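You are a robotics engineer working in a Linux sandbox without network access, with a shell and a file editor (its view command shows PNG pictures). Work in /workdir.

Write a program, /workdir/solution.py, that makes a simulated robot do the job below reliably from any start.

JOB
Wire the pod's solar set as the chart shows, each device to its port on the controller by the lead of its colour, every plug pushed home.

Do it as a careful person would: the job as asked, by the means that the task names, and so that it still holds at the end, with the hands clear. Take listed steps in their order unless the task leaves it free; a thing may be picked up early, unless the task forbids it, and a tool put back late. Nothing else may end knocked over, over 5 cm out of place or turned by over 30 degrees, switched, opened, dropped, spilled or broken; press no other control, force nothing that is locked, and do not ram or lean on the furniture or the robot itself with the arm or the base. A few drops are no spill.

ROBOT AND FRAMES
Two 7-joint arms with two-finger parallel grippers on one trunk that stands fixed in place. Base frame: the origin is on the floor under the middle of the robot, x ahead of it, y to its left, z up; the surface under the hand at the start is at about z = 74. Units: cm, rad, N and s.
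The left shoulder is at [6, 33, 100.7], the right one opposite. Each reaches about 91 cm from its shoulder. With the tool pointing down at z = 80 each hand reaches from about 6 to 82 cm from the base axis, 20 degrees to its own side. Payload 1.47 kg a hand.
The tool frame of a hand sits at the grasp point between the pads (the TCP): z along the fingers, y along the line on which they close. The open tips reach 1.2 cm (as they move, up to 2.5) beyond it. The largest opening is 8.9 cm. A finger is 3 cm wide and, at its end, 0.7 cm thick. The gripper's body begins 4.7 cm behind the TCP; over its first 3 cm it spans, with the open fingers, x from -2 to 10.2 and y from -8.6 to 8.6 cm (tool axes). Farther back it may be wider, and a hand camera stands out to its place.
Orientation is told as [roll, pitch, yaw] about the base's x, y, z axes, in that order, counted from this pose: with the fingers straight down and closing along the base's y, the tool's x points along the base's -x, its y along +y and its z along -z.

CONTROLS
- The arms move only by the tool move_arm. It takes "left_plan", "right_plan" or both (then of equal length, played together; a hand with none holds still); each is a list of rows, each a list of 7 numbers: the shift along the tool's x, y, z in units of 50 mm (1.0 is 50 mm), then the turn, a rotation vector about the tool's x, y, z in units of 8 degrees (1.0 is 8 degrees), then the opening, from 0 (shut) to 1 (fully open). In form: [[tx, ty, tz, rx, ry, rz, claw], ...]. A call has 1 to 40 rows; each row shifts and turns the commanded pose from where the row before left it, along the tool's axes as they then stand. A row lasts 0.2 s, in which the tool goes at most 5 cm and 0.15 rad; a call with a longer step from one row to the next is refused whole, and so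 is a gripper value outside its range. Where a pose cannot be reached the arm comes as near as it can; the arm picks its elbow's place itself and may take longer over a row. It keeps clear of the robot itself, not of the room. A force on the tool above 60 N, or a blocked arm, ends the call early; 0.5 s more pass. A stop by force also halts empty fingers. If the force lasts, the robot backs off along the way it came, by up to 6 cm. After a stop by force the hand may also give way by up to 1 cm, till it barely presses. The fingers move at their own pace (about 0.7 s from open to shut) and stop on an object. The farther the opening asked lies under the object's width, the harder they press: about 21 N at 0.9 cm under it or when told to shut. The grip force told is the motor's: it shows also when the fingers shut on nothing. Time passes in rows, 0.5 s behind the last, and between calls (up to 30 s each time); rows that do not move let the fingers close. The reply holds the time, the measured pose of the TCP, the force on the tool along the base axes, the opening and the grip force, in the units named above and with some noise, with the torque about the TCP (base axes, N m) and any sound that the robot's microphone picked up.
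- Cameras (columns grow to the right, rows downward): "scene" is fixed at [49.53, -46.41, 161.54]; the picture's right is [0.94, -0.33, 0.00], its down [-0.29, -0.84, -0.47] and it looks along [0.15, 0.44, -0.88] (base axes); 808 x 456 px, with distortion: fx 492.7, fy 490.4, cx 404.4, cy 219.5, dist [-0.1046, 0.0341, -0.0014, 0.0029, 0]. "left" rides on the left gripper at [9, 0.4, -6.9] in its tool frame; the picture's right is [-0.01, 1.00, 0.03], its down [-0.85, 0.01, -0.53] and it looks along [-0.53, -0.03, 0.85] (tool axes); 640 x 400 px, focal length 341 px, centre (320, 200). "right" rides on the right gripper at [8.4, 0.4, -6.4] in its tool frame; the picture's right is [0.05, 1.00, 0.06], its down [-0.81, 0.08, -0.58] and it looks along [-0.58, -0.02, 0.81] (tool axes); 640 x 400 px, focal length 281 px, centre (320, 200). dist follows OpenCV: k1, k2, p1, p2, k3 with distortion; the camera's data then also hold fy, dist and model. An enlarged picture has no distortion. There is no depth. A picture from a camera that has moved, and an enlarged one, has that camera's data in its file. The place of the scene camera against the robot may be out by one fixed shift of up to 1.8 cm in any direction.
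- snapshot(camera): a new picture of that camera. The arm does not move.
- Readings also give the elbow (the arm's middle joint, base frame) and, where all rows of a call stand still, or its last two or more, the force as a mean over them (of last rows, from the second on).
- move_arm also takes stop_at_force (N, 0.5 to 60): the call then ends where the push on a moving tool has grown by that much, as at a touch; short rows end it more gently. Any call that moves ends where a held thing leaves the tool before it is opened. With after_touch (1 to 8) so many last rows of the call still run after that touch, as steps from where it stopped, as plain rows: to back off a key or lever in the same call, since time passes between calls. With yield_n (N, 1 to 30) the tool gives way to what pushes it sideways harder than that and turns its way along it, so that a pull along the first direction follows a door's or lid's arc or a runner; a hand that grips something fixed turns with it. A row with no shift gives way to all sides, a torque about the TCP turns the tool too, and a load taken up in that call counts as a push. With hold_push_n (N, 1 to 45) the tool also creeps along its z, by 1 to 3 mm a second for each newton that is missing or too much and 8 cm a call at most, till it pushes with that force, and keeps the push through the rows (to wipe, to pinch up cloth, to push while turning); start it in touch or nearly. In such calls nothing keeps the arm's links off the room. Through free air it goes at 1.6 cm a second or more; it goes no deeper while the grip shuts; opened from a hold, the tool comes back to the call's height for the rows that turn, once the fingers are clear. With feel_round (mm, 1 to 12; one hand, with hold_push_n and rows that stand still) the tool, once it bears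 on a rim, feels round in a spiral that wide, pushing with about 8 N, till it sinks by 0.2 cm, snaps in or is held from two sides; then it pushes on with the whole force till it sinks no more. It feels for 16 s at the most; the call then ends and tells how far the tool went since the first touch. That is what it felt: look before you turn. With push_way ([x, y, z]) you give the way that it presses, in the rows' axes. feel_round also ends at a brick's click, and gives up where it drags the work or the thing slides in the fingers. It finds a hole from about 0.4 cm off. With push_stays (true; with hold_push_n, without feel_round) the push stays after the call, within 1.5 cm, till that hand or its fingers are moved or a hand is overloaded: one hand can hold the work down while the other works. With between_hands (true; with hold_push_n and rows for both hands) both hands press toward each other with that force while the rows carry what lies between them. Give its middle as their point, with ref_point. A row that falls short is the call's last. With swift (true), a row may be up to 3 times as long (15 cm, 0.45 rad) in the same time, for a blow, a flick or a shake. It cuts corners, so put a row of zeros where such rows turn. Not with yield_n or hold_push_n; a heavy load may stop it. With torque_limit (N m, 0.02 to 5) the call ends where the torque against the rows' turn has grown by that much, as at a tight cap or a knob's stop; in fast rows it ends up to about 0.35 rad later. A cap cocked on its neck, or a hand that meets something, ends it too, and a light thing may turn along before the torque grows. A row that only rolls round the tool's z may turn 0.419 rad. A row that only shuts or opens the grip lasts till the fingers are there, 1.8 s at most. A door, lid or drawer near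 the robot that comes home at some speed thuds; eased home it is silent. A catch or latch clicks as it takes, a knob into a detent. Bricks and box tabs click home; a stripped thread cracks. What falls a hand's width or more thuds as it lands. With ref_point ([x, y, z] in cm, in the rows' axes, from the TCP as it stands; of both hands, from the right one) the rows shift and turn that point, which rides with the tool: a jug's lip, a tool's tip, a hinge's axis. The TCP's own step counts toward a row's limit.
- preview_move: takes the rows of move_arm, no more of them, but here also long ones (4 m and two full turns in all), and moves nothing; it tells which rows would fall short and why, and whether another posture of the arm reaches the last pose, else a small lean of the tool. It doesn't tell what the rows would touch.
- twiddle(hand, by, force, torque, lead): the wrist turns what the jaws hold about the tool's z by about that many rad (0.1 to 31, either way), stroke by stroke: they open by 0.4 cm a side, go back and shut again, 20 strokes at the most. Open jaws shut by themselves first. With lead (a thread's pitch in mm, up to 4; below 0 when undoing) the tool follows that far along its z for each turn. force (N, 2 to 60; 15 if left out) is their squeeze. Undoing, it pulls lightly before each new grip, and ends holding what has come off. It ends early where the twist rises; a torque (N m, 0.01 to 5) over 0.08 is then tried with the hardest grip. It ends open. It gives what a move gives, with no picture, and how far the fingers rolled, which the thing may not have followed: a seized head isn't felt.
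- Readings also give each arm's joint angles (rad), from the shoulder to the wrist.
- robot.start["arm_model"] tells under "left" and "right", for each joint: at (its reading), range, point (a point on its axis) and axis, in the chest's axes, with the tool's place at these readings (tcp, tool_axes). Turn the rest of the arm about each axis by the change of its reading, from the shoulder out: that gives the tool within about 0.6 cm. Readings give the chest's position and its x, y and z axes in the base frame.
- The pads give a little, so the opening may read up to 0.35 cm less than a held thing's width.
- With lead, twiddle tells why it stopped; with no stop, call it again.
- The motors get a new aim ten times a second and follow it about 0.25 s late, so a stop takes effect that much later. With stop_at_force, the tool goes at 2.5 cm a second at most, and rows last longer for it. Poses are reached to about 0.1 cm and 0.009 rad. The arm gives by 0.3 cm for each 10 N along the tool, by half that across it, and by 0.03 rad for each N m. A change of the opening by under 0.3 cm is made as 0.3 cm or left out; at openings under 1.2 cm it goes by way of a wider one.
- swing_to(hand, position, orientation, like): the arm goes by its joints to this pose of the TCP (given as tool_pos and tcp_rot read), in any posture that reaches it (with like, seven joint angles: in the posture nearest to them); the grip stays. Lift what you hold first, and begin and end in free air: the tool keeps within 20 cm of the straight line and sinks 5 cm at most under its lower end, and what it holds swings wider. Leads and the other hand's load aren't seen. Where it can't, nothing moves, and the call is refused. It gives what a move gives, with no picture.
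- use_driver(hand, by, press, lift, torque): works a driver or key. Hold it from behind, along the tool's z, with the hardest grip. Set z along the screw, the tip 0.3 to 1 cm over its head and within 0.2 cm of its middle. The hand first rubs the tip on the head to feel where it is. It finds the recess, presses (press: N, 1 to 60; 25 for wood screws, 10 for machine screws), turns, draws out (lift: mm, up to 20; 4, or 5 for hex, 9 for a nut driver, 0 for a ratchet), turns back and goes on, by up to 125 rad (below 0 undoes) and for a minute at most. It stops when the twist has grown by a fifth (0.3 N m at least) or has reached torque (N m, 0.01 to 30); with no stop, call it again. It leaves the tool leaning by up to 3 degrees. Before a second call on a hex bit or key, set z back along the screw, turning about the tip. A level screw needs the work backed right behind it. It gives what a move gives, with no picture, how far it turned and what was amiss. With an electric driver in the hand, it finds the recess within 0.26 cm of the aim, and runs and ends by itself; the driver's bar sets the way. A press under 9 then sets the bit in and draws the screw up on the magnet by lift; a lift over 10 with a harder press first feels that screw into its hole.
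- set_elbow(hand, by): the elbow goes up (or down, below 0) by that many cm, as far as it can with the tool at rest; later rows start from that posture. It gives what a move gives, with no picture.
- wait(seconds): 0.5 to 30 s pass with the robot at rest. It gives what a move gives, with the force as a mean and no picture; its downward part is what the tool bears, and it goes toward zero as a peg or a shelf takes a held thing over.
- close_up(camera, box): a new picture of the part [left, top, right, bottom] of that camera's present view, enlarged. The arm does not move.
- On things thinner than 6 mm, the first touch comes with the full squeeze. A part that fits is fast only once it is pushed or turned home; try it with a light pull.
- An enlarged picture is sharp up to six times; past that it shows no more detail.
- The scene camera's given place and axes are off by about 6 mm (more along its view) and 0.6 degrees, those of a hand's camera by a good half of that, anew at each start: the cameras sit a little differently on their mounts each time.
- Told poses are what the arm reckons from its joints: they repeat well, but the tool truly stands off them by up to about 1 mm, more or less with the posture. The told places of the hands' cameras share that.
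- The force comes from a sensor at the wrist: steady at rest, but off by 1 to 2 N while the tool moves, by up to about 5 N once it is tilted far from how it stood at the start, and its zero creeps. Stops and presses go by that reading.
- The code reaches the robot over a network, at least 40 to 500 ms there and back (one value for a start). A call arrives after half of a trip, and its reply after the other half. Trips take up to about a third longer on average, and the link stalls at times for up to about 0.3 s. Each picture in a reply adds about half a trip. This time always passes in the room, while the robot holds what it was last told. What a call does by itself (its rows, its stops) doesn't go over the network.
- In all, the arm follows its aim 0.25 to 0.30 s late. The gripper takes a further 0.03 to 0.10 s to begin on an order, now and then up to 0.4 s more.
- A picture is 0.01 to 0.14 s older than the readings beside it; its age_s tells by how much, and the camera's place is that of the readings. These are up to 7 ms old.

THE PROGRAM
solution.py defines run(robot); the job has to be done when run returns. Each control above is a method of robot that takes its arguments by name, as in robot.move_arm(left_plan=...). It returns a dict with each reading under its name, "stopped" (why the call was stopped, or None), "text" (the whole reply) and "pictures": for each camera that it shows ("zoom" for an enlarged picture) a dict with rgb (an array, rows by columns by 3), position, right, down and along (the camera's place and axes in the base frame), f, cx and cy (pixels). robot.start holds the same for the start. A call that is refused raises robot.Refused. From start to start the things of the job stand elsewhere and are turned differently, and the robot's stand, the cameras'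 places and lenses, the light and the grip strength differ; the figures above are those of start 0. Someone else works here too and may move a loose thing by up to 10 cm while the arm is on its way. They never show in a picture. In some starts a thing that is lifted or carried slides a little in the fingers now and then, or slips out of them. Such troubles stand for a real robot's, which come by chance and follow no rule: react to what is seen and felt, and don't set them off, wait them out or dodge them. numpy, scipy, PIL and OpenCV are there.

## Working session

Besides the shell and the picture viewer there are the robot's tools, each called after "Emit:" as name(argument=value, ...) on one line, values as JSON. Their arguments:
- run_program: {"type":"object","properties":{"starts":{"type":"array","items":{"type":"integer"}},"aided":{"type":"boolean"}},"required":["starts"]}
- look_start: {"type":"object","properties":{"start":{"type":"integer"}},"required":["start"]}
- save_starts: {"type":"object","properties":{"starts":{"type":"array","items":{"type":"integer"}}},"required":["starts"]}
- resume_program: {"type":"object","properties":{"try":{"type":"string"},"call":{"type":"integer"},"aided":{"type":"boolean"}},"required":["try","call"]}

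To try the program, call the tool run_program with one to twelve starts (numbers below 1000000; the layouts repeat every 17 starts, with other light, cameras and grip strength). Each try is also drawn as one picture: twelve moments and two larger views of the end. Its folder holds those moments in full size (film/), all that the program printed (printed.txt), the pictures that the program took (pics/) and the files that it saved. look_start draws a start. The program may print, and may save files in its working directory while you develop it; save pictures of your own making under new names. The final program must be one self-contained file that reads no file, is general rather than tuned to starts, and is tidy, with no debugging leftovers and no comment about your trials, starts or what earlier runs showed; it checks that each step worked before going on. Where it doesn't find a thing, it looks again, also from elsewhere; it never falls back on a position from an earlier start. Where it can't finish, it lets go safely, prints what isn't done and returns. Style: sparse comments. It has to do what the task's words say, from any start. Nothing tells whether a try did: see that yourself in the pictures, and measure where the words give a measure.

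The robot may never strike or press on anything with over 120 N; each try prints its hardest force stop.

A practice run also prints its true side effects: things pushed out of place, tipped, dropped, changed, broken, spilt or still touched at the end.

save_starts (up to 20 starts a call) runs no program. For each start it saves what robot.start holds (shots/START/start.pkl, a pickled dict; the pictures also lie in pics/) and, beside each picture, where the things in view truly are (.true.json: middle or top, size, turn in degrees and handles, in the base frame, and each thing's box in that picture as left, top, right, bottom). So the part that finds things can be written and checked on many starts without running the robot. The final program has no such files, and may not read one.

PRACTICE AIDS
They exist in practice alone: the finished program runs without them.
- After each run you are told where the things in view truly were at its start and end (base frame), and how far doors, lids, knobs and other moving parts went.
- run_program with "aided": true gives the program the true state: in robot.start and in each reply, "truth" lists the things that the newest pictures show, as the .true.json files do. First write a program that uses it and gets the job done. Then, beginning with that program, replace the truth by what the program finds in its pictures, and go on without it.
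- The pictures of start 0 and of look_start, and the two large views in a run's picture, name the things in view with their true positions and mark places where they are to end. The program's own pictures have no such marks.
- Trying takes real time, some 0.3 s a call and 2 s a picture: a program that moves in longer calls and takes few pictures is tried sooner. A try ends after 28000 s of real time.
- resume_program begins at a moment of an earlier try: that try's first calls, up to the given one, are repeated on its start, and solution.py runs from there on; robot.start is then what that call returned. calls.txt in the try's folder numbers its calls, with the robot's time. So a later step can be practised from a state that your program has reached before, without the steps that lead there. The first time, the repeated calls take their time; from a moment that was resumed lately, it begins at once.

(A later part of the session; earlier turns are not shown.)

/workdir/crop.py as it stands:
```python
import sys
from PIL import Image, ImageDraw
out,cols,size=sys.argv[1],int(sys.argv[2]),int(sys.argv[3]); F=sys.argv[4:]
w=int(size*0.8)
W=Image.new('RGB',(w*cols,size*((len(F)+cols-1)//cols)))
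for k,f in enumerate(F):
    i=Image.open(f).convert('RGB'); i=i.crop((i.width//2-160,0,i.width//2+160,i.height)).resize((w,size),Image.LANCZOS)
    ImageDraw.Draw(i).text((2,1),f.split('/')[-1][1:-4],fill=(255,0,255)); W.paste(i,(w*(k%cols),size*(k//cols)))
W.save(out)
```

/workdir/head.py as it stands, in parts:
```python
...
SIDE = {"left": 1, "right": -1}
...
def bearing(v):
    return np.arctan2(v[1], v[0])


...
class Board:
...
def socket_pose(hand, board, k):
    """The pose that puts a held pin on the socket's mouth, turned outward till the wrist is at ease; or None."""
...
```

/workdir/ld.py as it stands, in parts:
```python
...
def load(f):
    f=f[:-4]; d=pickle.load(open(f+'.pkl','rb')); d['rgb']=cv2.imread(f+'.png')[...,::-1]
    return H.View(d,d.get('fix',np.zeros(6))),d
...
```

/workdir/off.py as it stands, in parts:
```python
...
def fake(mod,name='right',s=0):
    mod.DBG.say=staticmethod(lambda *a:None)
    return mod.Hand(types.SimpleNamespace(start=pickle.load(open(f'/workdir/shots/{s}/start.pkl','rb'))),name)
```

Emit:
run_program(starts=[34,36,37,38,44,47,49,43], aided=true)

```text
start 34: the program ran to its end; ended at 735 s after 491 calls; force stops 0; side effects: none; picture: runs/015_start34/film.png
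truly, at the start (base frame, cm): yellow lead middle [49.5, -6.1, 74.4]; yellow plug middle [54.4, 17.1, 74.7], turned 166.0 degrees; yellow plug middle [45.9, -29.6, 74.7], turned -11.0 degrees; red lead middle [63.0, 15.0, 74.3]; red plug middle [66.8, 37.5, 74.7], turned -17.0 degrees; red plug middle [64.2, -8.0, 74.7], turned 175.0 degrees; purple lead middle [49.7, 2.2, 74.4]; purple plug middle [54.8, 25.4, 74.7], turned -19.0 degrees; purple plug middle [48.5, -21.4, 74.7], turned -173.0 degrees; blue lead middle [59.0, -10.2, 74.3]; blue plug middle [64.8, 13.0, 74.7], turned -165.0 degrees; blue plug middle [53.3, -33.4, 74.7], turned 52.0 degrees; green lead middle [58.4, 12.2, 74.3]; green plug middle [61.7, 35.9, 74.7], turned 18.0 degrees; green plug middle [55.6, -11.6, 74.7], turned -3.0 degrees; water bottle middle [41.5, -46.5, 84.0], turned -101.0 degrees
truly, at the end (base frame, cm): yellow lead middle [75.9, 20.2, 84.3]; yellow plug middle [71.8, 36.3, 79.2], turned 32.0 degrees; yellow plug middle [69.2, 4.4, 79.2], turned 164.0 degrees; red lead middle [71.9, 10.8, 82.3]; red plug middle [70.5, 20.8, 79.2], turned 4.0 degrees; red plug middle [69.5, 8.5, 79.2], turned -141.0 degrees; purple lead middle [71.6, -15.9, 81.9]; purple plug middle [68.2, -7.8, 79.2], turned -43.0 degrees; purple plug middle [67.7, -17.1, 79.2], turned -14.0 degrees; blue lead middle [74.0, -14.3, 83.9]; blue plug middle [68.8, 0.4, 79.2], turned -43.0 degrees; blue plug middle [66.8, -26.7, 79.2], turned 165.0 degrees; green lead middle [72.4, -20.4, 84.1]; green plug middle [68.6, -3.7, 79.2], turned 21.0 degrees; green plug middle [66.2, -36.5, 79.2], turned 153.0 degrees; water bottle middle [41.5, -46.5, 84.0], turned -101.0 degrees
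[0, 1, 2, 3, 4, 5, 6, 7, 8, 9]

start 36: the program ran to its end; ended at 1412 s after 900 calls; force stops 0; side effects: none; picture: runs/015_start36/film.png
truly, at the start (base frame, cm): yellow lead middle [41.5, -9.7, 74.7]; yellow plug middle [44.5, 12.3, 74.9], turned -42.0 degrees; yellow plug middle [47.4, -32.5, 74.9], turned -159.0 degrees; red lead middle [62.7, 11.0, 74.5]; red plug middle [65.8, 34.7, 74.9], turned 170.0 degrees; red plug middle [59.6, -12.8, 74.9], turned -7.0 degrees; purple lead middle [45.3, -2.3, 74.5]; purple plug middle [48.3, 21.4, 74.9], turned 13.0 degrees; purple plug middle [42.3, -26.0, 74.9], turned 162.0 degrees; blue lead middle [52.2, -10.9, 74.5]; blue plug middle [55.3, 11.2, 74.9], turned -155.0 degrees; blue plug middle [54.7, -33.2, 74.9], turned 25.0 degrees; green lead middle [58.8, 3.5, 74.5]; green plug middle [58.6, 27.5, 74.9], turned 23.0 degrees; green plug middle [59.4, -20.4, 74.9], turned 170.0 degrees; chutney jar middle [41.9, 38.8, 79.0], turned -125.0 degrees
truly, at the end (base frame, cm): yellow lead middle [72.7, 16.0, 79.7]; yellow plug middle [70.6, 31.6, 79.4], turned 23.0 degrees; yellow plug middle [67.1, -0.1, 79.4], turned -122.0 degrees; red lead middle [60.3, -2.1, 77.8]; red plug middle [67.5, 4.0, 79.4], turned 23.0 degrees; red plug middle [53.8, -11.2, 75.5], turned -43.0 degrees; purple lead middle [72.9, -16.7, 80.6]; purple plug middle [65.7, -12.4, 79.4], turned -13.0 degrees; purple plug middle [64.9, -21.6, 79.4], turned 173.0 degrees; blue lead middle [71.7, -19.4, 83.7]; blue plug middle [66.6, -4.2, 79.4], turned -38.0 degrees; blue plug middle [63.8, -31.2, 79.4], turned 169.0 degrees; green lead middle [69.6, -25.7, 83.8]; green plug middle [66.2, -8.3,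 79.4], turned -15.0 degrees; green plug middle [62.9, -41.0, 79.4], turned 152.0 degrees; chutney jar middle [41.9, 38.8, 79.0], turned -125.0 degrees
yellow the plug wouldn't go in
yellow the plug wouldn't go in
yellow the plug wouldn't go in
yellow the plug wouldn't go in
green the plug wouldn't go in
red the plug fell over
red the plug wouldn't go in
red the plug wouldn't go in
red the plug isn't where it was
red the plug wouldn't go in
red the left hand didn't get there: None
red the plug wouldn't go in
[0, 1, 2, 3, 4, 5, 7, 8, 9]

start 37: the program ran to its end; ended at 1140 s after 736 calls; force stops 0; side effects: none; picture: runs/015_start37/film.png
truly, at the start (base frame, cm): yellow lead middle [41.5, -10.8, 73.6]; yellow plug middle [54.7, 8.4, 73.9], turned -52.0 degrees; yellow plug middle [40.4, -31.6, 73.8], turned -130.0 degrees; red lead middle [63.0, 5.7, 73.5]; red plug middle [63.3, 29.6, 73.8], turned 1.0 degrees; red plug middle [63.5, -18.2, 74.2], turned 171.0 degrees; purple lead middle [49.5, -1.1, 73.6]; purple plug middle [51.5, 20.3, 73.8], turned -37.0 degrees; purple plug middle [46.4, -22.7, 73.8], turned 148.0 degrees; blue lead middle [62.7, -22.7, 73.5]; blue plug middle [55.8, -1.1, 73.8], turned -134.0 degrees; blue plug middle [63.2, -46.6, 73.8], turned 1.0 degrees; green lead middle [52.6, -7.3, 73.7]; green plug middle [54.5, 15.8, 73.8], turned 158.0 degrees; green plug middle [57.3, -30.5, 73.8], turned 16.0 degrees; baked bean tin middle [37.4, -50.9, 78.6], turned 50.0 degrees
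truly, at the end (base frame, cm): yellow lead middle [71.7, 12.8, 83.0]; yellow plug middle [67.8, 29.0, 78.4], turned 28.0 degrees; yellow plug middle [67.5, -2.8, 78.4], turned -163.0 degrees; red lead middle [67.3, 4.1, 81.6]; red plug middle [67.7, 13.5, 78.4], turned 104.0 degrees; red plug middle [67.5, 1.4, 78.4], turned 179.0 degrees; purple lead middle [73.4, -18.8, 82.2]; purple plug middle [67.4, -15.4, 78.4], turned -68.0 degrees; purple plug middle [67.5, -24.5, 78.4], turned 162.0 degrees; blue lead middle [74.0, -20.2, 81.9]; blue plug middle [67.5, -7.0, 78.4], turned -6.0 degrees; blue plug middle [67.4, -34.2, 78.5], turned -152.0 degrees; green lead middle [68.0, -27.4, 80.6]; green plug middle [67.4, -11.2, 78.4], turned -42.0 degrees; green plug middle [67.4, -44.0, 78.4], turned -149.0 degrees; baked bean tin middle [37.4, -50.9, 78.6], turned 50.0 degrees
blue the plug fell over
[0, 1, 2, 3, 4, 5, 6, 7, 8, 9]

start 38: the program ran to its end; ended at 778 s after 496 calls; force stops 0; side effects: none; picture: runs/015_start38/film.png
truly, at the start (base frame, cm): yellow lead middle [52.5, -0.5, 74.4]; yellow plug middle [52.4, 23.3, 74.7], turned 176.0 degrees; yellow plug middle [47.0, -23.0, 74.7], turned -33.0 degrees; red lead middle [66.3, 14.3, 74.3]; red plug middle [64.5, 38.1, 74.7], turned 24.0 degrees; red plug middle [66.7, -9.7, 74.7], turned 175.0 degrees; purple lead middle [55.9, 14.4, 74.4]; purple plug middle [61.1, 36.3, 74.7], turned -38.0 degrees; purple plug middle [46.2, -7.1, 74.7], turned 158.0 degrees; blue lead middle [62.9, -1.4, 74.4]; blue plug middle [55.7, 20.6, 74.7], turned 35.0 degrees; blue plug middle [58.4, -22.7, 74.7], turned -60.0 degrees; green lead middle [59.9, 4.8, 74.3]; green plug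 middle [64.9, 28.0, 74.7], turned 171.0 degrees; green plug middle [59.4, -18.9, 74.7], turned 5.0 degrees
truly, at the end (base frame, cm): yellow lead middle [78.1, 20.3, 84.2]; yellow plug middle [75.3, 36.6, 79.3], turned -16.0 degrees; yellow plug middle [72.5, 5.0, 79.3], turned -87.0 degrees; red lead middle [75.3, 11.7, 82.8]; red plug middle [73.9, 21.1, 79.3], turned -7.0 degrees; red plug middle [72.8, 9.2, 79.3], turned -145.0 degrees; purple lead middle [78.3, -14.6, 79.7]; purple plug middle [71.4, -7.8, 79.3], turned -124.0 degrees; purple plug middle [70.6, -16.7, 79.3], turned 147.0 degrees; blue lead middle [77.4, -13.2, 83.2]; blue plug middle [72.1, 0.7, 79.3], turned -14.0 degrees; blue plug middle [69.7, -26.4, 79.3], turned 173.0 degrees; green lead middle [75.2, -20.5, 83.9]; green plug middle [71.6, -3.6, 79.3], turned 2.0 degrees; green plug middle [68.9, -36.2, 79.3], turned 155.0 degrees; tea caddy middle [54.3, 58.5, 81.0], turned -127.0 degrees
[0, 1, 2, 3, 4, 5, 6, 7, 8, 9]

start 44: the program ran to its end; ended at 1115 s after 692 calls; force stops 0; side effects: none; picture: runs/015_start44/film.png
truly, at the start (base frame, cm): yellow lead middle [44.8, -8.4, 73.5]; yellow plug middle [42.0, 14.5, 73.9], turned 172.0 degrees; yellow plug middle [48.7, -31.2, 73.9], turned -11.0 degrees; red lead middle [60.2, 16.0, 73.6]; red plug middle [61.0, 39.9, 73.9], turned -179.0 degrees; red plug middle [62.7, -7.6, 74.3], turned 24.0 degrees; purple lead middle [53.4, 9.6, 73.5]; purple plug middle [56.7, 32.5, 73.9], turned 179.0 degrees; purple plug middle [59.1, -11.7, 73.9], turned 40.0 degrees; blue lead middle [60.8, -7.0, 73.6]; blue plug middle [63.1, 16.8, 73.9], turned -13.0 degrees; blue plug middle [59.4, -30.9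, 73.9], turned 173.0 degrees; green lead middle [62.2, 7.4, 73.5]; green plug middle [62.7, 31.3, 73.9], turned 171.0 degrees; green plug middle [63.1, -16.6, 73.9], turned -1.0 degrees; firewood log middle [44.0, -50.8, 85.2], turned 48.0 degrees
truly, at the end (base frame, cm): yellow lead middle [71.3, 23.1, 79.5]; yellow plug middle [67.3, 37.8, 78.6], turned 15.0 degrees; yellow plug middle [67.5, 6.1, 78.6], turned -85.0 degrees; red lead middle [69.2, 12.7, 81.9]; red plug middle [67.4, 22.3, 78.6], turned 19.0 degrees; red plug middle [67.4, 10.4, 78.6], turned -171.0 degrees; purple lead middle [75.1, -10.9, 81.8]; purple plug middle [67.5, -6.8, 78.5], turned -20.0 degrees; purple plug middle [67.5, -15.7, 78.6], turned 174.0 degrees; blue lead middle [73.8, -12.2, 83.4]; blue plug middle [67.4, 1.7, 78.6], turned -8.0 degrees; blue plug middle [67.6, -25.4, 78.6], turned 162.0 degrees; green lead middle [68.6, -19.4, 79.7]; green plug middle [67.5, -2.5, 78.5], turned -62.0 degrees; green plug middle [67.6, -35.2, 78.6], turned 158.0 degrees; firewood log middle [44.0, -50.8, 85.2], turned 48.0 degrees
truly, parts that move: electrical kit case lid turns from 0 (shut) to 105 (open) degrees: -0 at the start, -0 to -0 on the way, -0 at the end
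yellow the plug wouldn't go in
yellow the plug wouldn't go in
yellow the plug wouldn't go in
[0, 1, 2, 3, 4, 5, 6, 7, 8, 9]

start 47: the program ran to its end; ended at 828 s after 479 calls; force stops 0; side effects: none; picture: runs/015_start47/film.png
truly, at the start (base frame, cm): yellow lead middle [60.2, -14.8, 74.7]; yellow plug middle [68.5, 7.3, 75.0], turned -17.0 degrees; yellow plug middle [59.1, -37.4, 75.0], turned -157.0 degrees; red lead middle [66.4, -6.5, 74.6]; red plug middle [67.2, 17.4, 75.0], turned 3.0 degrees; red plug middle [65.7, -30.5, 75.0], turned 7.0 degrees; purple lead middle [59.8, 1.5, 74.7]; purple plug middle [62.8, 24.6, 75.0], turned 167.0 degrees; purple plug middle [47.7, -16.9, 75.0], turned -21.0 degrees; blue lead middle [66.7, -28.0, 74.6]; blue plug middle [68.1, -4.1, 75.0], turned 159.0 degrees; blue plug middle [65.2, -51.9, 75.0], turned 44.0 degrees; green lead middle [56.5, -5.5, 74.6]; green plug middle [55.4, 18.2, 75.0], turned 51.0 degrees; green plug middle [52.9, -28.8, 75.0], turned -18.0 degrees
truly, at the end (base frame, cm): yellow lead middle [72.4, 7.7, 80.5]; yellow plug middle [74.0, 26.5, 79.5], turned 133.0 degrees; yellow plug middle [72.3, -5.2, 79.5], turned 171.0 degrees; red lead middle [76.9, 5.4, 81.9]; red plug middle [73.1, 11.1, 79.5], turned 3.0 degrees; red plug middle [72.5, -1.2, 79.4], turned -102.0 degrees; purple lead middle [79.2, -21.4, 80.3]; purple plug middle [71.8, -17.5, 79.4], turned -33.0 degrees; purple plug middle [71.6, -26.8, 79.4], turned 163.0 degrees; blue lead middle [77.8, -23.5, 82.0]; blue plug middle [72.2, -9.4, 79.4], turned -49.0 degrees; blue plug middle [71.0, -36.6, 79.5], turned -175.0 degrees; green lead middle [76.3, -30.6, 83.8]; green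 plug middle [72.0, -13.4, 79.4], turned -6.0 degrees; green plug middle [70.6, -46.3, 79.4], turned 149.0 degrees; tea caddy middle [53.5, 46.1, 81.3], turned -173.0 degrees
truly, parts that move: electrical kit case lid turns from 0 (shut) to 105 (open) degrees: -0 at the start, -0 to -0 on the way, -0 at the end
[0, 1, 2, 3, 4, 5, 6, 7, 8, 9]

start 49: the program ran to its end; ended at 781 s after 427 calls; force stops 0; side effects: none; picture: runs/015_start49/film.png
truly, at the start (base frame, cm): yellow lead middle [53.0, -17.8, 75.0]; yellow plug middle [52.0, 5.8, 75.3], turned -10.0 degrees; yellow plug middle [61.2, -39.5, 75.3], turned -141.0 degrees; red lead middle [59.0, -0.9, 75.0]; red plug middle [54.5, 22.4, 75.3], turned -163.0 degrees; red plug middle [61.3, -24.7, 75.3], turned 87.0 degrees; purple lead middle [41.8, -10.1, 75.0]; purple plug middle [48.3, 11.5, 75.3], turned 153.0 degrees; purple plug middle [46.5, -32.2, 75.3], turned 23.0 degrees; blue lead middle [51.4, -18.5, 75.0]; blue plug middle [49.2, 5.3, 75.3], turned 175.0 degrees; blue plug middle [53.6, -42.4, 75.3], turned 33.0 degrees; green lead middle [51.2, -14.5, 75.2]; green plug middle [54.8, 8.8, 75.3], turned -19.0 degrees; green plug middle [47.5, -37.7, 75.3], turned 156.0 degrees; poncho box middle [49.1, 43.2, 83.7], turned -170.0 degrees
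truly, at the end (base frame, cm): yellow lead middle [74.9, 6.3, 84.8]; yellow plug middle [70.3, 22.6, 79.8], turned 17.0 degrees; yellow plug middle [68.3, -9.3, 79.8], turned -175.0 degrees; red lead middle [73.1, 0.5, 86.2]; red plug middle [69.3, 7.1, 79.8], turned -4.0 degrees; red plug middle [68.6, -5.2, 79.8], turned -70.0 degrees; purple lead middle [75.3, -26.7, 81.0]; purple plug middle [67.6, -21.6, 79.8], turned -51.0 degrees; purple plug middle [67.3, -30.9, 79.8], turned 171.0 degrees; blue lead middle [74.1, -27.9, 84.2]; blue plug middle [68.2, -13.4, 79.8], turned -31.0 degrees; blue plug middle [66.6, -40.5, 79.8], turned 155.0 degrees; green lead middle [72.2, -34.5, 84.3]; green plug middle [67.9, -17.5, 79.8], turned 13.0 degrees; green plug middle [66.1, -50.3, 79.8], turned 146.0 degrees; poncho box middle [49.1, 43.2, 83.7], turned -170.0 degrees
truly, parts that move: electrical kit case lid turns from 0 (shut) to 105 (open) degrees: -0 at the start, -0 to -0 on the way, -0 at the end
[0, 1, 2, 3, 4, 5, 6, 7, 8, 9]

start 43: the program ran to its end; ended at 873 s after 542 calls; force stops 0; side effects: none; picture: runs/015_start43/film.png
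truly, at the start (base frame, cm): yellow lead middle [44.0, 2.8, 73.5]; yellow plug middle [53.8, 22.2, 73.8], turned -55.0 degrees; yellow plug middle [45.8, -20.1, 73.8], turned -167.0 degrees; red lead middle [57.5, 7.1, 73.4]; red plug middle [56.7, 30.8, 73.8], turned 174.0 degrees; red plug middle [60.9, -16.5, 73.8], turned 9.0 degrees; purple lead middle [44.2, 11.1, 73.4]; purple plug middle [42.5, 34.8, 73.8], turned 2.0 degrees; purple plug middle [46.9, -12.6, 73.8], turned 6.0 degrees; blue lead middle [53.4, -16.8, 73.4]; blue plug middle [52.8, 4.9, 73.8], turned -33.0 degrees; blue plug middle [56.1, -38.8, 73.8], turned -23.0 degrees; green lead middle [58.7, -5.2, 73.5]; green plug middle [59.4, 18.4, 73.8], turned -10.0 degrees; green plug middle [60.6, -29.0, 73.8], turned 15.0 degrees
truly, at the end (base frame, cm): yellow lead middle [68.5, 21.7, 83.9]; yellow plug middle [63.6, 37.9, 78.3], turned 40.0 degrees; yellow plug middle [64.5, 6.1, 78.3], turned 174.0 degrees; red lead middle [66.5, 12.5, 81.4]; red plug middle [64.1, 22.4, 78.3], turned 11.0 degrees; red plug middle [64.3, 10.2, 78.3], turned 177.0 degrees; purple lead middle [73.0, -9.6, 82.3]; purple plug middle [64.8, -6.4, 78.4], turned -25.0 degrees; purple plug middle [65.4, -15.6, 78.3], turned 178.0 degrees; blue lead middle [71.6, -11.7, 83.0]; blue plug middle [64.6, 1.9, 78.3], turned -12.0 degrees; blue plug middle [65.6, -25.3, 78.3], turned 169.0 degrees; green lead middle [70.4, -19.2, 82.5]; green plug middle [64.7, -2.2, 78.4], turned -24.0 degrees; green plug middle [66.0, -35.1, 78.3], turned 161.0 degrees
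green the plug wouldn't go in
[0, 1, 2, 3, 4, 5, 6, 7, 8, 9]
```

```bash
cd /workdir
cat > sm <<'E'
#!/bin/bash
# sm RUN [from to]: short story of a run
awk -v a=${2:-0} -v b=${3:-9999} '{n=substr($1,2)+0; if(n>=a && n<=b) print}' runs/$1/log.txt | grep -E "${K:-CLOSE|PLAN|TUG|PINCH|HELD|CONTACT|STAND|DONE|SETBACK|SWEEP|ANEW|LAND|heard|left the}" | sed 's/  */ /g; s/\[ /[/g' | cut -c1-120
E
chmod +x sm; ./sm 015_start36 130 800
```

```text
[131] CONTACT [0.03 0.01 -0.25] [0.7 -0.4 2.9]
[135] > heard: snap
[140] STAND 5 1.00 gap -0.18 [-0.08 -0.02 -1. ]
[140] DONE yellow 5
[150] CLOSE yellow [56.08 -0.88 74.91] [-0.79 -0.58 -0.2 ] 0.85 front 10.8
[150] PLAN left 1 0
[161] HELD 0.78 [-0.45 0. 2.42] [-0.08 0.18 -0.1 ] [0.08 -0. 0.21] hole [-0.07 -0.03 0. ]
[170] SETBACK the plug wouldn't go in
[179] CLOSE yellow [53.14 -0.84 74.97] [-0.82 -0.56 -0.12] 0.74 front 13.8
[179] PLAN left 1 1
[190] HELD 0.87 [-0.47 0. 2.34] [-0.02 0.11 -0.02] [0.1 -0.01 0.24] hole [-0.08 -0.02 0. ]
[200] SETBACK the plug wouldn't go in
[209] CLOSE yellow [53.09 -1.08 74.98] [-0.81 -0.57 -0.12] 0.67 front 13.8
[209] PLAN left 1 2
[209] TUG [1. 0. 2.04] 1.9 roll 0.00 [-3.71 2.74 -0.12]
[211] PINCH [-0. 0.01 0.02] [-0. 0. -0.]
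[220] CLOSE yellow [49.58 1.38 74.95] [-0.9 -0.41 -0.12] 0.69 front 17.5
[220] PLAN left 1 2
[231] HELD 0.74 [-0.45 -0. 2.38] [-0.05 0.18 -0.06] [0.11 -0. 0.25] hole [-0.08 -0.03 0. ]
[241] SETBACK the plug wouldn't go in
[250] CLOSE yellow [49.54 1.26 74.98] [-0.88 -0.45 -0.12] 0.67 front 17.5
[250] PLAN left 1 3
[261] HELD 0.83 [-0.46 -0. 2.25] [-0.03 0.16 -0.05] [0.13 -0. 0.29] hole [-0.06 -0.02 0. ]
[270] SETBACK the plug wouldn't go in
[281] STAND 5 1.00 gap -0.23 [-0.05 0. -1. ]
[281] ANEW
[284] > heard: pop
[284] LAND [54.19 -2.87 74.86]
[293] HELD 0.89 [-0.76 0. 2.35] [-0.01 0.12 -0.02] [-0.01 -0. -0.04] hole None
[293] SWEEP 2.4
[296] HELD 0.87 [-0.76 0. 2.35] [-0.1 0.14 -0.11] [-0.03 -0.01 -0.13] hole None
[296] SWEEP -3.2
[299] HELD 0.93 [-0.76 0. 2.35] [-0.09 0.12 -0.11] [-0.03 -0. -0.13] hole None
[301] CONTACT [-0.02 -0. -0.29] [0.1 0. 0.2]
[308] > heard: snap
[313] STAND 5 1.00 gap -0.15 [-0.1 -0.02 -1. ]
[313] DONE yellow 5
[323] CLOSE yellow [56.88 -3.8 74.85] [-0.75 -0.66 0.03] 0.95 front 9.7
[323] PLAN left 1 crowded 0
[323] TUG [0. 0. 2.17] 1.9 roll 0.00 [-2.07 2.12 0.01]
[325] PINCH [0. 0.05 0. ] [-0. 0. -0.]
[334] CLOSE yellow [54.86 -2.06 74.91] [-0.81 -0.58 0.03] 0.93 front 11.9
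[334] PLAN left 1 0
[345] HELD 0.78 [-0.43 -0. 2.38] [0.02 0.13 0.03] [-0. -0.01 -0.02] hole None
[347] CONTACT [0.01 -0.01 -0.27] [-0.8 0.3 2.9]
[351] > heard: snap
[356] STAND 1 1.00 gap -0.14 [-0.03 0.01 -1. ]
[356] DONE yellow 1
[367] CLOSE green [59.47 -20.48 74.78] [0.13 -0.99 0.02] 0.95 front 5.4
[367] PLAN right 9 crowded 0
[367] TUG [0. -0.01 2.24] 1.9 roll 0.15 [-2.72 -1.01 0.08]
[369] PINCH [0.01 0. 0.03] [-0.17 0.02 -0. ]
[378] CLOSE green [56.79 -21.48 74.76] [0.13 -0.99 0.02] 0.96 front 8.0
[378] PLAN right 9 0
[383] LAND [54.2 -5.13 74.86]
[392] HELD 0.89 [-0.38 0. 2.55] [-0.02 0.03 -0.02] [-0.01 0.01 -0.03] hole None
[394] CONTACT [-0.04 -0.04 -0.3 ] [-0.3 -0.2 1.9]
[398] > heard: snap
[403] STAND 9 0.98 gap -0.05 [-0.02 -0. -1. ]
[403] DONE green 9
[413] CLOSE green [56.25 -5.49 74.79] [-0.57 0.8 -0.19] 0.92 front 10.2
[413] PLAN right 3 0
[424] HELD 0.95 [-0.43 0. 2.57] [-0.13 0.05 -0.14] [0.07 0.03 0.19] hole [-0.03 -0.02 0. ]
[434] SETBACK the plug wouldn't go in
[443] CLOSE green [53.24 -5.1 74.81] [-0.74 0.67 -0.09] 0.98 front 13.2
[443] PLAN right 3 1
[454] HELD 0.92 [-0.41 -0. 2.51] [-0.06 0.03 -0.07] [0.03 0.01 0.09] hole [-0.03 -0.01 0. ]
[456] CONTACT [0.03 -0.04 -0.38] [0.5 0.6 0.7]
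[465] STAND 3 1.00 gap 0.34 [0.05 -0. -1. ]
[471] > heard: snap
[476] STAND 3 1.00 gap -0.12 [0.03 -0.02 -1. ]
[476] DONE green 3
[487] CLOSE red [59.58 -12.98 74.78] [-0.14 -0.99 0.03] 0.95 front 6.1
[487] PLAN right 0 crowded 0
[487] TUG [0. 0. 2.24] 1.9 roll 0.00 [-2.1 -1.54 0.08]
[489] PINCH [-0.04 0.03 -0.05] [-0. 0. -0.]
[498] CLOSE red [57.48 -14.62 74.77] [-0.14 -0.99 0.03] 0.95 front 8.0
[498] PLAN right 0 0
[503] LAND [48.34 -27.39 74.86]
[512] HELD 0.87 [-0.39 -0. 2.55] [0.05 0.02 0.06] [-0.02 0.01 -0.1 ] hole [-0.04 -0.02 0. ]
[514] CONTACT [-0.03 -0. -0.33] [-0.7 -0.2 2.5]
[518] > stopped in row 5 (right hand): the held thing left the tool; the commanded pose is now the measured one
[522] STAND 0 0.48 gap -0.28 [-0.09 0. -1. ]
[522] SETBACK the plug fell over
[551] CLOSE red [50.07 -26.7 74.74] [-0.43 -0.9 0.04] 0.96 front 14.1
[551] PLAN right 0 1
[556] LAND [46.54 34.38 74.86]
[566] HELD 0.96 [-0.39 -0. 2.57] [-0.03 0.06 -0.03] [-0.01 0.02 -0.03] hole [-0.04 -0.02 0. ]
[568] CONTACT [0.09 -0.03 -0.29] [-0.2 -1.5 1.2]
[572] > heard: snap
[577] STAND 0 1.00 gap -0.13 [-0.02 -0. -1. ]
[577] DONE red 0
[587] CLOSE red [52.03 0.23 74.89] [-0.9 -0.43 -0.1 ] 0.62 front 15.0
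[587] PLAN left 6 0
[598] HELD 0.72 [-0.45 -0. 2.42] [-0.03 0.09 -0.05] [0.18 -0.02 0.36] hole [-0.12 -0.02 0. ]
[607] SETBACK the plug wouldn't go in
[619] CLOSE red [51.24 -0.16 74.88] [-0.38 -0.92 -0.06] 0.58 front 15.7
[619] PLAN left 6 crowded 1
[619] TUG [1. 0. 2.14] 1.9 roll 0.00 [-1.85 -5.22 -0.02]
[621] PINCH [0.01 -0.03 0. ] [-0. 0. -0.]
[630] CLOSE red [49.46 -5.3 74.91] [0.38 -0.92 -0.05] 0.62 front 16.9
[630] PLAN left 6 1
[641] HELD 0.63 [-0.46 -0. 2.42] [-0.1 0.15 -0.13] [0.18 0.02 0.36] hole [-0.07 -0.04 0. ]
[650] SETBACK the plug wouldn't go in
[663] SETBACK the plug isn't where it was
[675] CLOSE red [49.5 -5.18 74.89] [0.31 -0.95 -0.04] 0.55 front 16.9
[675] PLAN left 6 3
[686] HELD 0.54 [-0.41 -0. 2.41] [-0.07 0.2 -0.09] [0.18 0.04 0.35] hole [-0.08 -0.05 0. ]
[696] SETBACK the plug wouldn't go in
[707] STAND 0 1.00 gap -0.17 [-0.03 0. -1. ]
[707] ANEW
[710] > heard: pop
[710] LAND [48.34 -27.39 74.86]
[719] HELD 0.86 [-0.73 0. 2.38] [-0. 0.16 -0.01] [-0.02 0.01 -0.09] hole None
[719] SWEEP 2.4
[722] HELD 0.88 [-0.73 0. 2.38] [0.01 0.15 0.01] [-0.02 0.01 -0.09] hole None
[722] SWEEP -3.2
[725] HELD 0.83 [-0.73 0. 2.38] [0.02 0.14 0.02] [-0.02 0.01 -0.09] hole None
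[727] CONTACT [-0.02 -0.02 -0.22] [-1.2 -2.3 0.9]
[732] > heard: snap
[737] STAND 0 1.00 gap -0.15 [-0.03 0. -1. ]
[737] DONE red 0
[750] CLOSE red [50.26 -7.21 74.94] [0.6 -0.8 -0.09] 0.75 front 15.9
[750] PLAN left 6 0
[750] TUG [0. 0. 2.08] 1.9 roll 0.00 [2.05 -1.49 -0.08]
[752] PINCH [-0.01 0. 0.01] [-0. 0. -0.]
[764] CLOSE red [52.86 -9.74 74.89] [0.85 -0.52 -0.06] 0.57 front 13.1
[764] PLAN right 6 unchosen 0
[764] TUG [0. 0. 2.13] 1.9 roll 0.00 [2.32 1.99 -0.03]
[766] PINCH [-0.03 -0.08 0.01] [-0. 0. -0.]
[778] CLOSE red [54.12 -7.79 74.95] [0.97 0.23 -0.05] 0.83 front 12.1
[778] PLAN left 6 0
[779] SETBACK the left hand didn't get there: None
[789] CLOSE red [54.64 -7.55 74.89] [0.89 -0.46 -0.06] 0.58 front 11.6
[789] PLAN left 6 1
[799] HELD 0.50 [-0.42 -0. 2.4 ] [-0.47 0.15 -0.51] [-0.01 -0.02 -0.06] hole [-0.12 -0.01 0. ]
```

```bash
cd /workdir && for r in runs/015*; do grep -A1 CLOSE $r/log.txt | grep -v '^--' | paste - - | awk -v r=${r: -2} '{for(i=1;i<=NF;i++) if($i=="tilt") t=$(i+1); if(t<84||t>96) printf "%s:%s%s:%s ", r,$1,$3,t}'; done; echo; ./seg 015_start36 514 522; ./seg 015_start36 779 779;  ./pp 015_start36 2 0.9 141 150 522 523 578 587 738 750
```

```text
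36:[150]yellow:75 36:[179]yellow:73 36:[209]yellow:71 36:[220]yellow:70 36:[250]yellow:70 36:[413]green:76 36:[443]green:82 36:[587]red:66 36:[619]red:63 36:[630]red:62 36:[675]red:60 36:[750]red:61 36:[764]red:60 36:[778]red:60 36:[789]red:60 37:[94]blue:73 37:[105]blue:78 37:[248]blue:82 37:[353]yellow:83 37:[460]green:80 38:[94]blue:72 38:[262]green:62 43:[282]green:58 43:[312]green:77 43:[477]purple:77 44:[195]yellow:71 44:[224]yellow:67 44:[254]yellow:65 44:[265]yellow:73 44:[352]green:81 47:[60]blue:82 
[514]  R [65.25  4.28 80.92] [-5.8 75.2] F [0.4 0.1 2.7] w 1.28 23.6
[514]    TRUE [67.7, 4.0, 80.0] tilt 5 [77.8, 82.3] in tool [-0.26  0.03  2.62]
[514]    CONTACT [-0.03 -0.   -0.33] [-0.7 -0.2  2.5]
[515]  R [65.25  4.28 80.88] [-5.8 75.2] F [0.1 0.  3.6] w 1.28 24.0
[515]    TRUE [67.7, 4.0, 80.0] tilt 6 [77.7, 82.3] in tool [-0.22  0.03  2.61]
[515]    EASED [-0.03 -0.   -0.37] [-1.  -0.3  3.4]
[516]  R [65.31  4.29 80.84] [-6.  75.4] F [0.8 0.  6.6] w 1.28 23.7
[516]    TRUE [67.7, 4.0, 80.0] tilt 6 [77.7, 82.3] in tool [-0.21  0.04  2.54]
[516]    PRESS [ 0.06  0.01 -0.04] [-0.3 -0.3  6.4]
[517]  R [65.18  4.34 80.69] [-6.3 75.3] F [ 0.6 -0.7  9.4] w 1.25 24.3
[517]    TRUE [67.7, 4.0, 79.9] tilt 6 [77.6, 82.2] in tool [-0.12  0.07  2.66]
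[517]    PRESS [-0.07  0.06 -0.19] [-0.5 -1.   9.2]
[518]  R [64.91  4.3  80.1 ] [-5.8 74.6] F [1.  0.  1.1] w 0.0 19.3
[518]      > stopped in row 5 (right hand): the held thing left the tool; the commanded pose is now the measured one
[518]    TRUE [68.1, 4.5, 80.0] tilt 21 [77.6, 82.4] in tool [ 0.74 -0.52  3.07]
[518]    PRESS [-0.34  0.02 -0.78] [-0.1 -0.3  0.9]
[519]  R [64.91  4.3  80.1 ] [-5.9 74.5] F [0.8 0.2 0.5] w 0.0 20.0
[519]    TRUE [68.1, 4.5, 80.0] tilt 21 [77.6, 82.4] in tool [ 0.75 -0.53  3.06]
[520]  R [64.92  4.29 80.13] [-6.  74.6] F [ 1.6 -0.3  0.7] w 2.29 0.1
[521]  R [59.5   4.86 82.08] [-5.9 74.7] F [ 1.6  0.4 -0.3] w 2.29 0.0
[522] STAND 0 0.48 gap -0.28 [-0.09  0.   -1.  ]
[522]    TRUE [67.8, 5.2, 79.8] tilt 34 [77.5, 82.2] in tool [-0.04 -1.18  8.53]
[522] SETBACK the plug fell over
[779]  L [53.42 -7.76 84.12] [172.2 -15.1] F [-0.7  0.4  0. ] w 2.09 0.1
[779]      > left hand out of reach, approached as far as the arm can: row 12 (row 12: joint 7 at its end (1 is at the shoulder); short by 0.4 cm and 0.105 rad)
[779] SETBACK the left hand didn't get there: None
```

View /workdir/v/a.png

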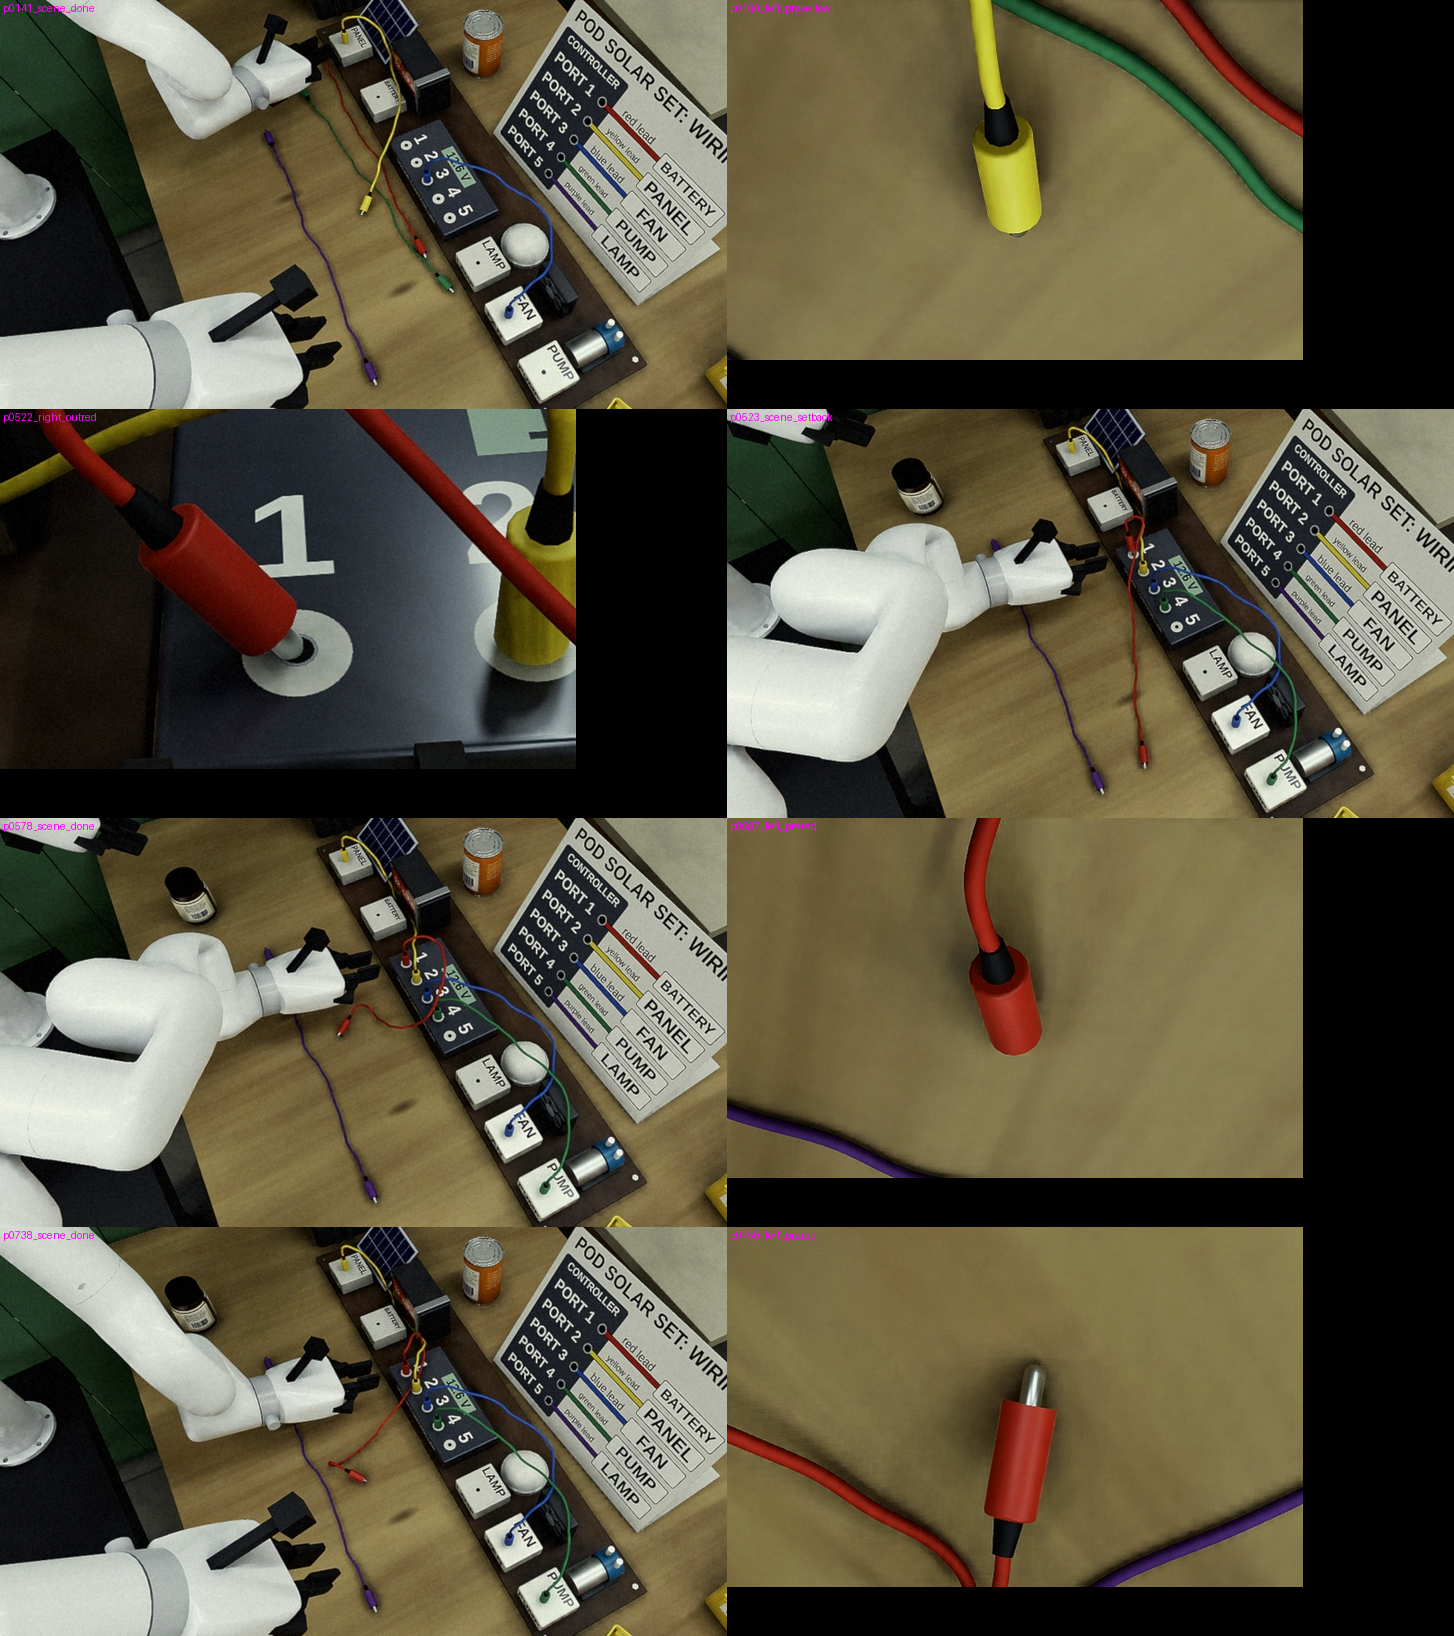

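```bash
cd /workdir && for r in runs/015*; do grep -E "CLOSE|TUG|PINCH" $r/log.txt | sed 's/[][]/ /g' | awk -v r=${r: -2} '/CLOSE/{f=$NF} /TUG/{s=$3;ro=$8} /PINCH/{if(f<5.5||$5>0.15) printf "%s@%s f%s s%s r%s h%s | ", r,$1,f,s,ro,$5}'; done; echo; ./sm 015_start37 40 130 | grep -v PINCH; grep -c TUG runs/015*/log.txt | tr '\n' ' '; grep -c SWEEP runs/015*/log.txt | cut -d: -f2 | tr '\n' ' '; grep -h "  > " runs/015*/log.txt | sed 's/^[^>]*> //; s/[0-9][0-9.]*/N/g' | cut -c1-110 | sort | uniq -c | sort -rn | head -20
cat > t_lean.py <<'E'
import head,off,glob
from head import *
H=[off.fake(head,n) for n in SIDE]
for r in sorted(glob.glob('runs/01[12]*')):
    try: b=Board(pickle.load(open(r+'/sockets.pkl','rb')))
    except: continue
    o=r[-2:]+' %.0f %3.0f '%tuple(b.centre[:2])
    for L in (15,8):
        head.LEAN=np.radians(L)
        for h,ks in zip(H,((5,6,0,1,2,3,4),(0,1,2,3,4,7,8,9))):
            for k in ks:
                p=socket_pose(h,b,k); o+='-' if p is None else str(int(round(abs(np.degrees(bearing(p[1][:,2])-b.turn))/5)))
            o+=' '
        o+='  '
    print(o)
E
python3 t_lean.py
```

```text
34@300 f4.9 s-0. r-0.28 h0.21 | 36@369 f5.4 s0. r0.15 h0.03 | 37@355 f18.5 s0. r0.00 h0.19 | 43@223 f4.8 s-0. r0.15 h0.02 | 44@343 f4.4 s-0. r0.30 h0.23 | 47@48 f4.9 s0. r0.30 h0.13 | 
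[45] CLOSE blue [55.68 -1.08 73.78] [-0.72 0.7 0.04] 0.99 front 11.9
[45] PLAN right 2 0
[50] LAND [45.31 -36.34 73.8 ]
[59] HELD 0.96 [-0.33 0. 2.45] [-0. 0.03 0.01] [-0.01 0.02 -0.02] hole [-0.05 -0.02 0. ]
[61] CONTACT [0.01 -0.06 -0.26] [-0.6 -2.5 2.8]
[70] STAND 2 1.00 gap 0.27 [-0.03 -0.01 -1. ]
[78] > heard: snap
[83] STAND 2 1.00 gap -0.16 [-0.02 -0.05 -1. ]
[83] DONE blue 2
[94] CLOSE blue [53.53 -24.64 73.81] [-0.91 0.35 -0.23] 0.86 front 13.9
[94] PLAN right 8 crowded 0
[94] TUG [0. 0. 2.16] 1.9 roll 0.00 [-2.4 -1. -0. ]
[105] CLOSE blue [51.11 -25.57 73.78] [-0.95 0.28 -0.15] 0.95 front 16.3
[105] PLAN right 8 0
[116] HELD 0.91 [-0.39 -0. 2.48] [-0.13 0.03 -0.14] [0.06 0.03 0.17] hole [-0.05 -0.03 0. ]
[118] CONTACT [0.12 -0.08 -0.39] [1. -1.4 0.6]
[127] STAND 8 0.96 gap 0.36 [0.12 -0.02 -0.99]
runs/015_start34/log.txt:6 runs/015_start36/log.txt:7 runs/015_start37/log.txt:5 runs/015_start38/log.txt:5 runs/015_start43/log.txt:3 runs/015_start44/log.txt:6 runs/015_start47/log.txt:4 runs/015_start49/log.txt:2 1 4 4 0 0 2 0 2      82 heard: snap
     56 stopped in row N (right hand): the force on the tool changed by as much as was asked; the commanded pose now l
     46 stopped in row N (left hand): the force on the tool changed by as much as was asked; the commanded pose now li
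      3 heard: pop
      1 stopped in row N (right hand): the held thing left the tool; the commanded pose is now the measured one
      1 stopped in row N (right hand): the arm was blocked; the commanded pose is now the measured one
      1 left hand out of reach, approached as far as the arm can: row N (row N: joint N at its end (N is at the should
34 69   0 6310000 00000024   6311000 00000136   
35 67   3 5200000 00000135   7410000 00000246   
36 67  -4 5200000 00000135   6310000 00000257   
37 67  -7 4100000 00001346   5100000 00012467   
38 72   1 6311000 00000024   6421000 00000135   
39 65   7 6410000 00000024   8521000 00000136   
41 64  -3 5200000 00000246   7300000 00001468   
43 65   2 6200000 00000135   8410000 00000357   
44 68   2 5200000 00000135   6310000 00000246   
46 68  -5 5200000 00000235   5200000 00001357   
47 72  -9 4100000 00001346   4100000 00011356   
49 68 -13 3000000 00011357   3100000 00012467   
50 64   2 5200000 00000135   7400000 00000257   
96 71  -5 3000000 00012356   4100000 00112457   
```

```bash
cd /workdir && ./sm 015_start37 127 215 | grep -v PINCH; grep -B3 -A2 "blocked" runs/015*/log.txt | cut -c1-220; ./seg 015_start37 118 136 | grep -E "TRUE|PRESS" | cut -c1-100; python3 crop.py v/a.png 8 280 $(for r in 34 37 44 49; do grep SWEEP runs/015_start$r/log.txt | sed 's/[][]/ /g' | awk -v r=$r '{printf "runs/015_start%s/p%04d*png ", r,$1; if($3>0) printf ""; else printf "runs/015_start%s/p%04d*png ", r,$1+3}'; done) runs/015_start37/p0127*png runs/015_start37/p013*out*png runs/015_start37/p014*out*png 2>&1 | tail -1
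```

```text
[127] STAND 8 0.96 gap 0.36 [0.12 -0.02 -0.99]
[144] STAND 8 0.98 gap 0.07 [0.03 -0.02 -1. ]
[149] HELD 0.85 [-0.85 -0. 2.2 ] [-0.02 -0. -0.02] [0.02 0.02 0.05] hole None
[149] SWEEP 2.4
[152] HELD 0.83 [-0.85 -0. 2.2 ] [-0.03 0.03 -0.03] [0.01 0.03 0.05] hole None
[152] SWEEP -3.2
[155] HELD 0.89 [-0.85 -0. 2.2 ] [-0.05 0.02 -0.06] [0.02 0.03 0.05] hole None
[157] CONTACT [-0.01 -0.04 -0.27] [-1.1 -0.1 2.7]
[165] STAND 8 0.34 gap 0.55 [0.1 -0.14 -0.99]
[165] SETBACK the plug fell over
[194] STAND 2 1.00 gap -0.17 [-0.03 -0.01 -1. ]
[194] ANEW
[197] > heard: pop
[197] LAND [45.31 -36.34 73.8 ]
[206] HELD 0.91 [-0.71 -0. 2.37] [-0.02 0.04 -0.02] [-0. 0.02 -0.02] hole None
[206] SWEEP 2.4
[209] HELD 0.96 [-0.71 -0. 2.37] [-0. 0.04 -0. ] [-0. 0.02 -0.02] hole None
[209] SWEEP -3.2
[212] HELD 0.91 [-0.71 -0. 2.37] [-0.02 0. -0.02] [-0. 0.03 -0.02] hole None
[214] CONTACT [-0.02 -0.12 -0.27] [-1.3 -2. 0.8]
runs/015_start43/log.txt-[512]    PRESS [ 0.    0.06 -0.53] [ 1.5 -1.8 41.5]
runs/015_start43/log.txt-[513]  R [63.57 -6.41 81.63] [ 2.  75.5] F [-1.7 -2.5  3.5] w 0.68 27.7 t 837.8 q [ 0.45  0.59  0.15  2.1  -2.48  0.99  2.79]
runs/015_start43/log.txt-[513]      > heard: snap
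runs/015_start43/log.txt:[513]      > stopped in row 5 (right hand): the arm was blocked; the commanded pose is now the measured one
runs/015_start43/log.txt-[513]    TRUE [64.8, -6.4, 78.4] tilt 4 [76.1, 80.6] in tool [-2.82  0.03  2.  ]
runs/015_start43/log.txt-[513]    PRESS [ 0.13 -0.01 -0.7 ] [-1.5 -0.8  1.8]
[118]    TRUE [67.0, -34.0, 79.3] tilt 11 [76.9, 81.7] in tool [-0.14 -0.08  2.13]
[119]    TRUE [67.0, -34.0, 79.2] tilt 11 [76.8, 81.6] in tool [-0.19 -0.11  2.14]
[120]    TRUE [66.9, -34.0, 79.1] tilt 12 [76.7, 81.5] in tool [-0.16 -0.07  2.07]
[120]    PRESS [-0.03  0.03 -0.17] [ 0.3 -1.7  5.8]
[121]    TRUE [66.9, -34.0, 79.0] tilt 12 [76.6, 81.4] in tool [-0.22 -0.07  2.08]
[121]    PRESS [-0.03  0.01 -0.21] [-1.1 -2.3 10.8]
[122]    TRUE [67.0, -34.0, 79.0] tilt 12 [76.6, 81.4] in tool [-0.19 -0.12  2.15]
[122]    PRESS [-0.02  0.   -0.22] [-1.6 -1.9 16.3]
[123]    TRUE [67.0, -34.0, 79.0] tilt 12 [76.6, 81.4] in tool [-0.19 -0.13  2.14]
[123]    PRESS [-0.01 -0.01 -0.22] [-3.6 -2.6 22.3]
[124]    TRUE [67.0, -34.1, 79.0] tilt 12 [76.6, 81.4] in tool [-0.18 -0.05  2.17]
[127]    TRUE [67.0, -34.1, 79.0] tilt 9 [76.6, 81.4] in tool [ 0.   -0.02  7.96]
[129]    TRUE [67.0, -34.1, 79.0] tilt 9 [76.7, 81.4] in tool [-2.93 -0.11  2.16]
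[130]    TRUE [67.1, -34.1, 79.0] tilt 8 [76.7, 81.4] in tool [-2.93 -0.11  2.14]
[131]    TRUE [67.2, -34.1, 79.0] tilt 6 [76.6, 81.3] in tool [-2.9  -0.14  2.12]
[131]    PRESS [ 0.06 -0.01 -0.05] [-4.8 -0.4  7.8]
[132]    TRUE [67.2, -34.1, 78.9] tilt 6 [76.6, 81.3] in tool [-2.96 -0.13  2.11]
[132]    PRESS [ 0.08 -0.04 -0.1 ] [-3.9 -1.7 11.7]
[133]    TRUE [67.2, -34.1, 78.9] tilt 6 [76.6, 81.2] in tool [-2.91 -0.13  2.1 ]
[133]    PRESS [ 0.07 -0.01 -0.15] [-2.  -1.6 15.6]
[134]    TRUE [67.2, -34.1, 78.8] tilt 5 [76.5, 81.2] in tool [-2.95 -0.09  2.09]
[134]    PRESS [ 0.12  0.01 -0.21] [-1.9 -2.7 19.7]
[135]    TRUE [67.2, -34.1, 78.8] tilt 6 [76.5, 81.2] in tool [-2.94 -0.1   2.1 ]
[135]    PRESS [ 0.08  0.01 -0.22] [-0.8 -2.6 23.5]
[136]    TRUE [67.2, -34.1, 78.8] tilt 7 [76.4, 81.2] in tool [-2.91 -0.1   2.14]
[136]    PRESS [ 0.04  0.02 -0.24] [ 0.4 -2.9 28.2]
FileNotFoundError: [Errno 2] No such file or directory: 'runs/015_start37/p013*out*png'
```

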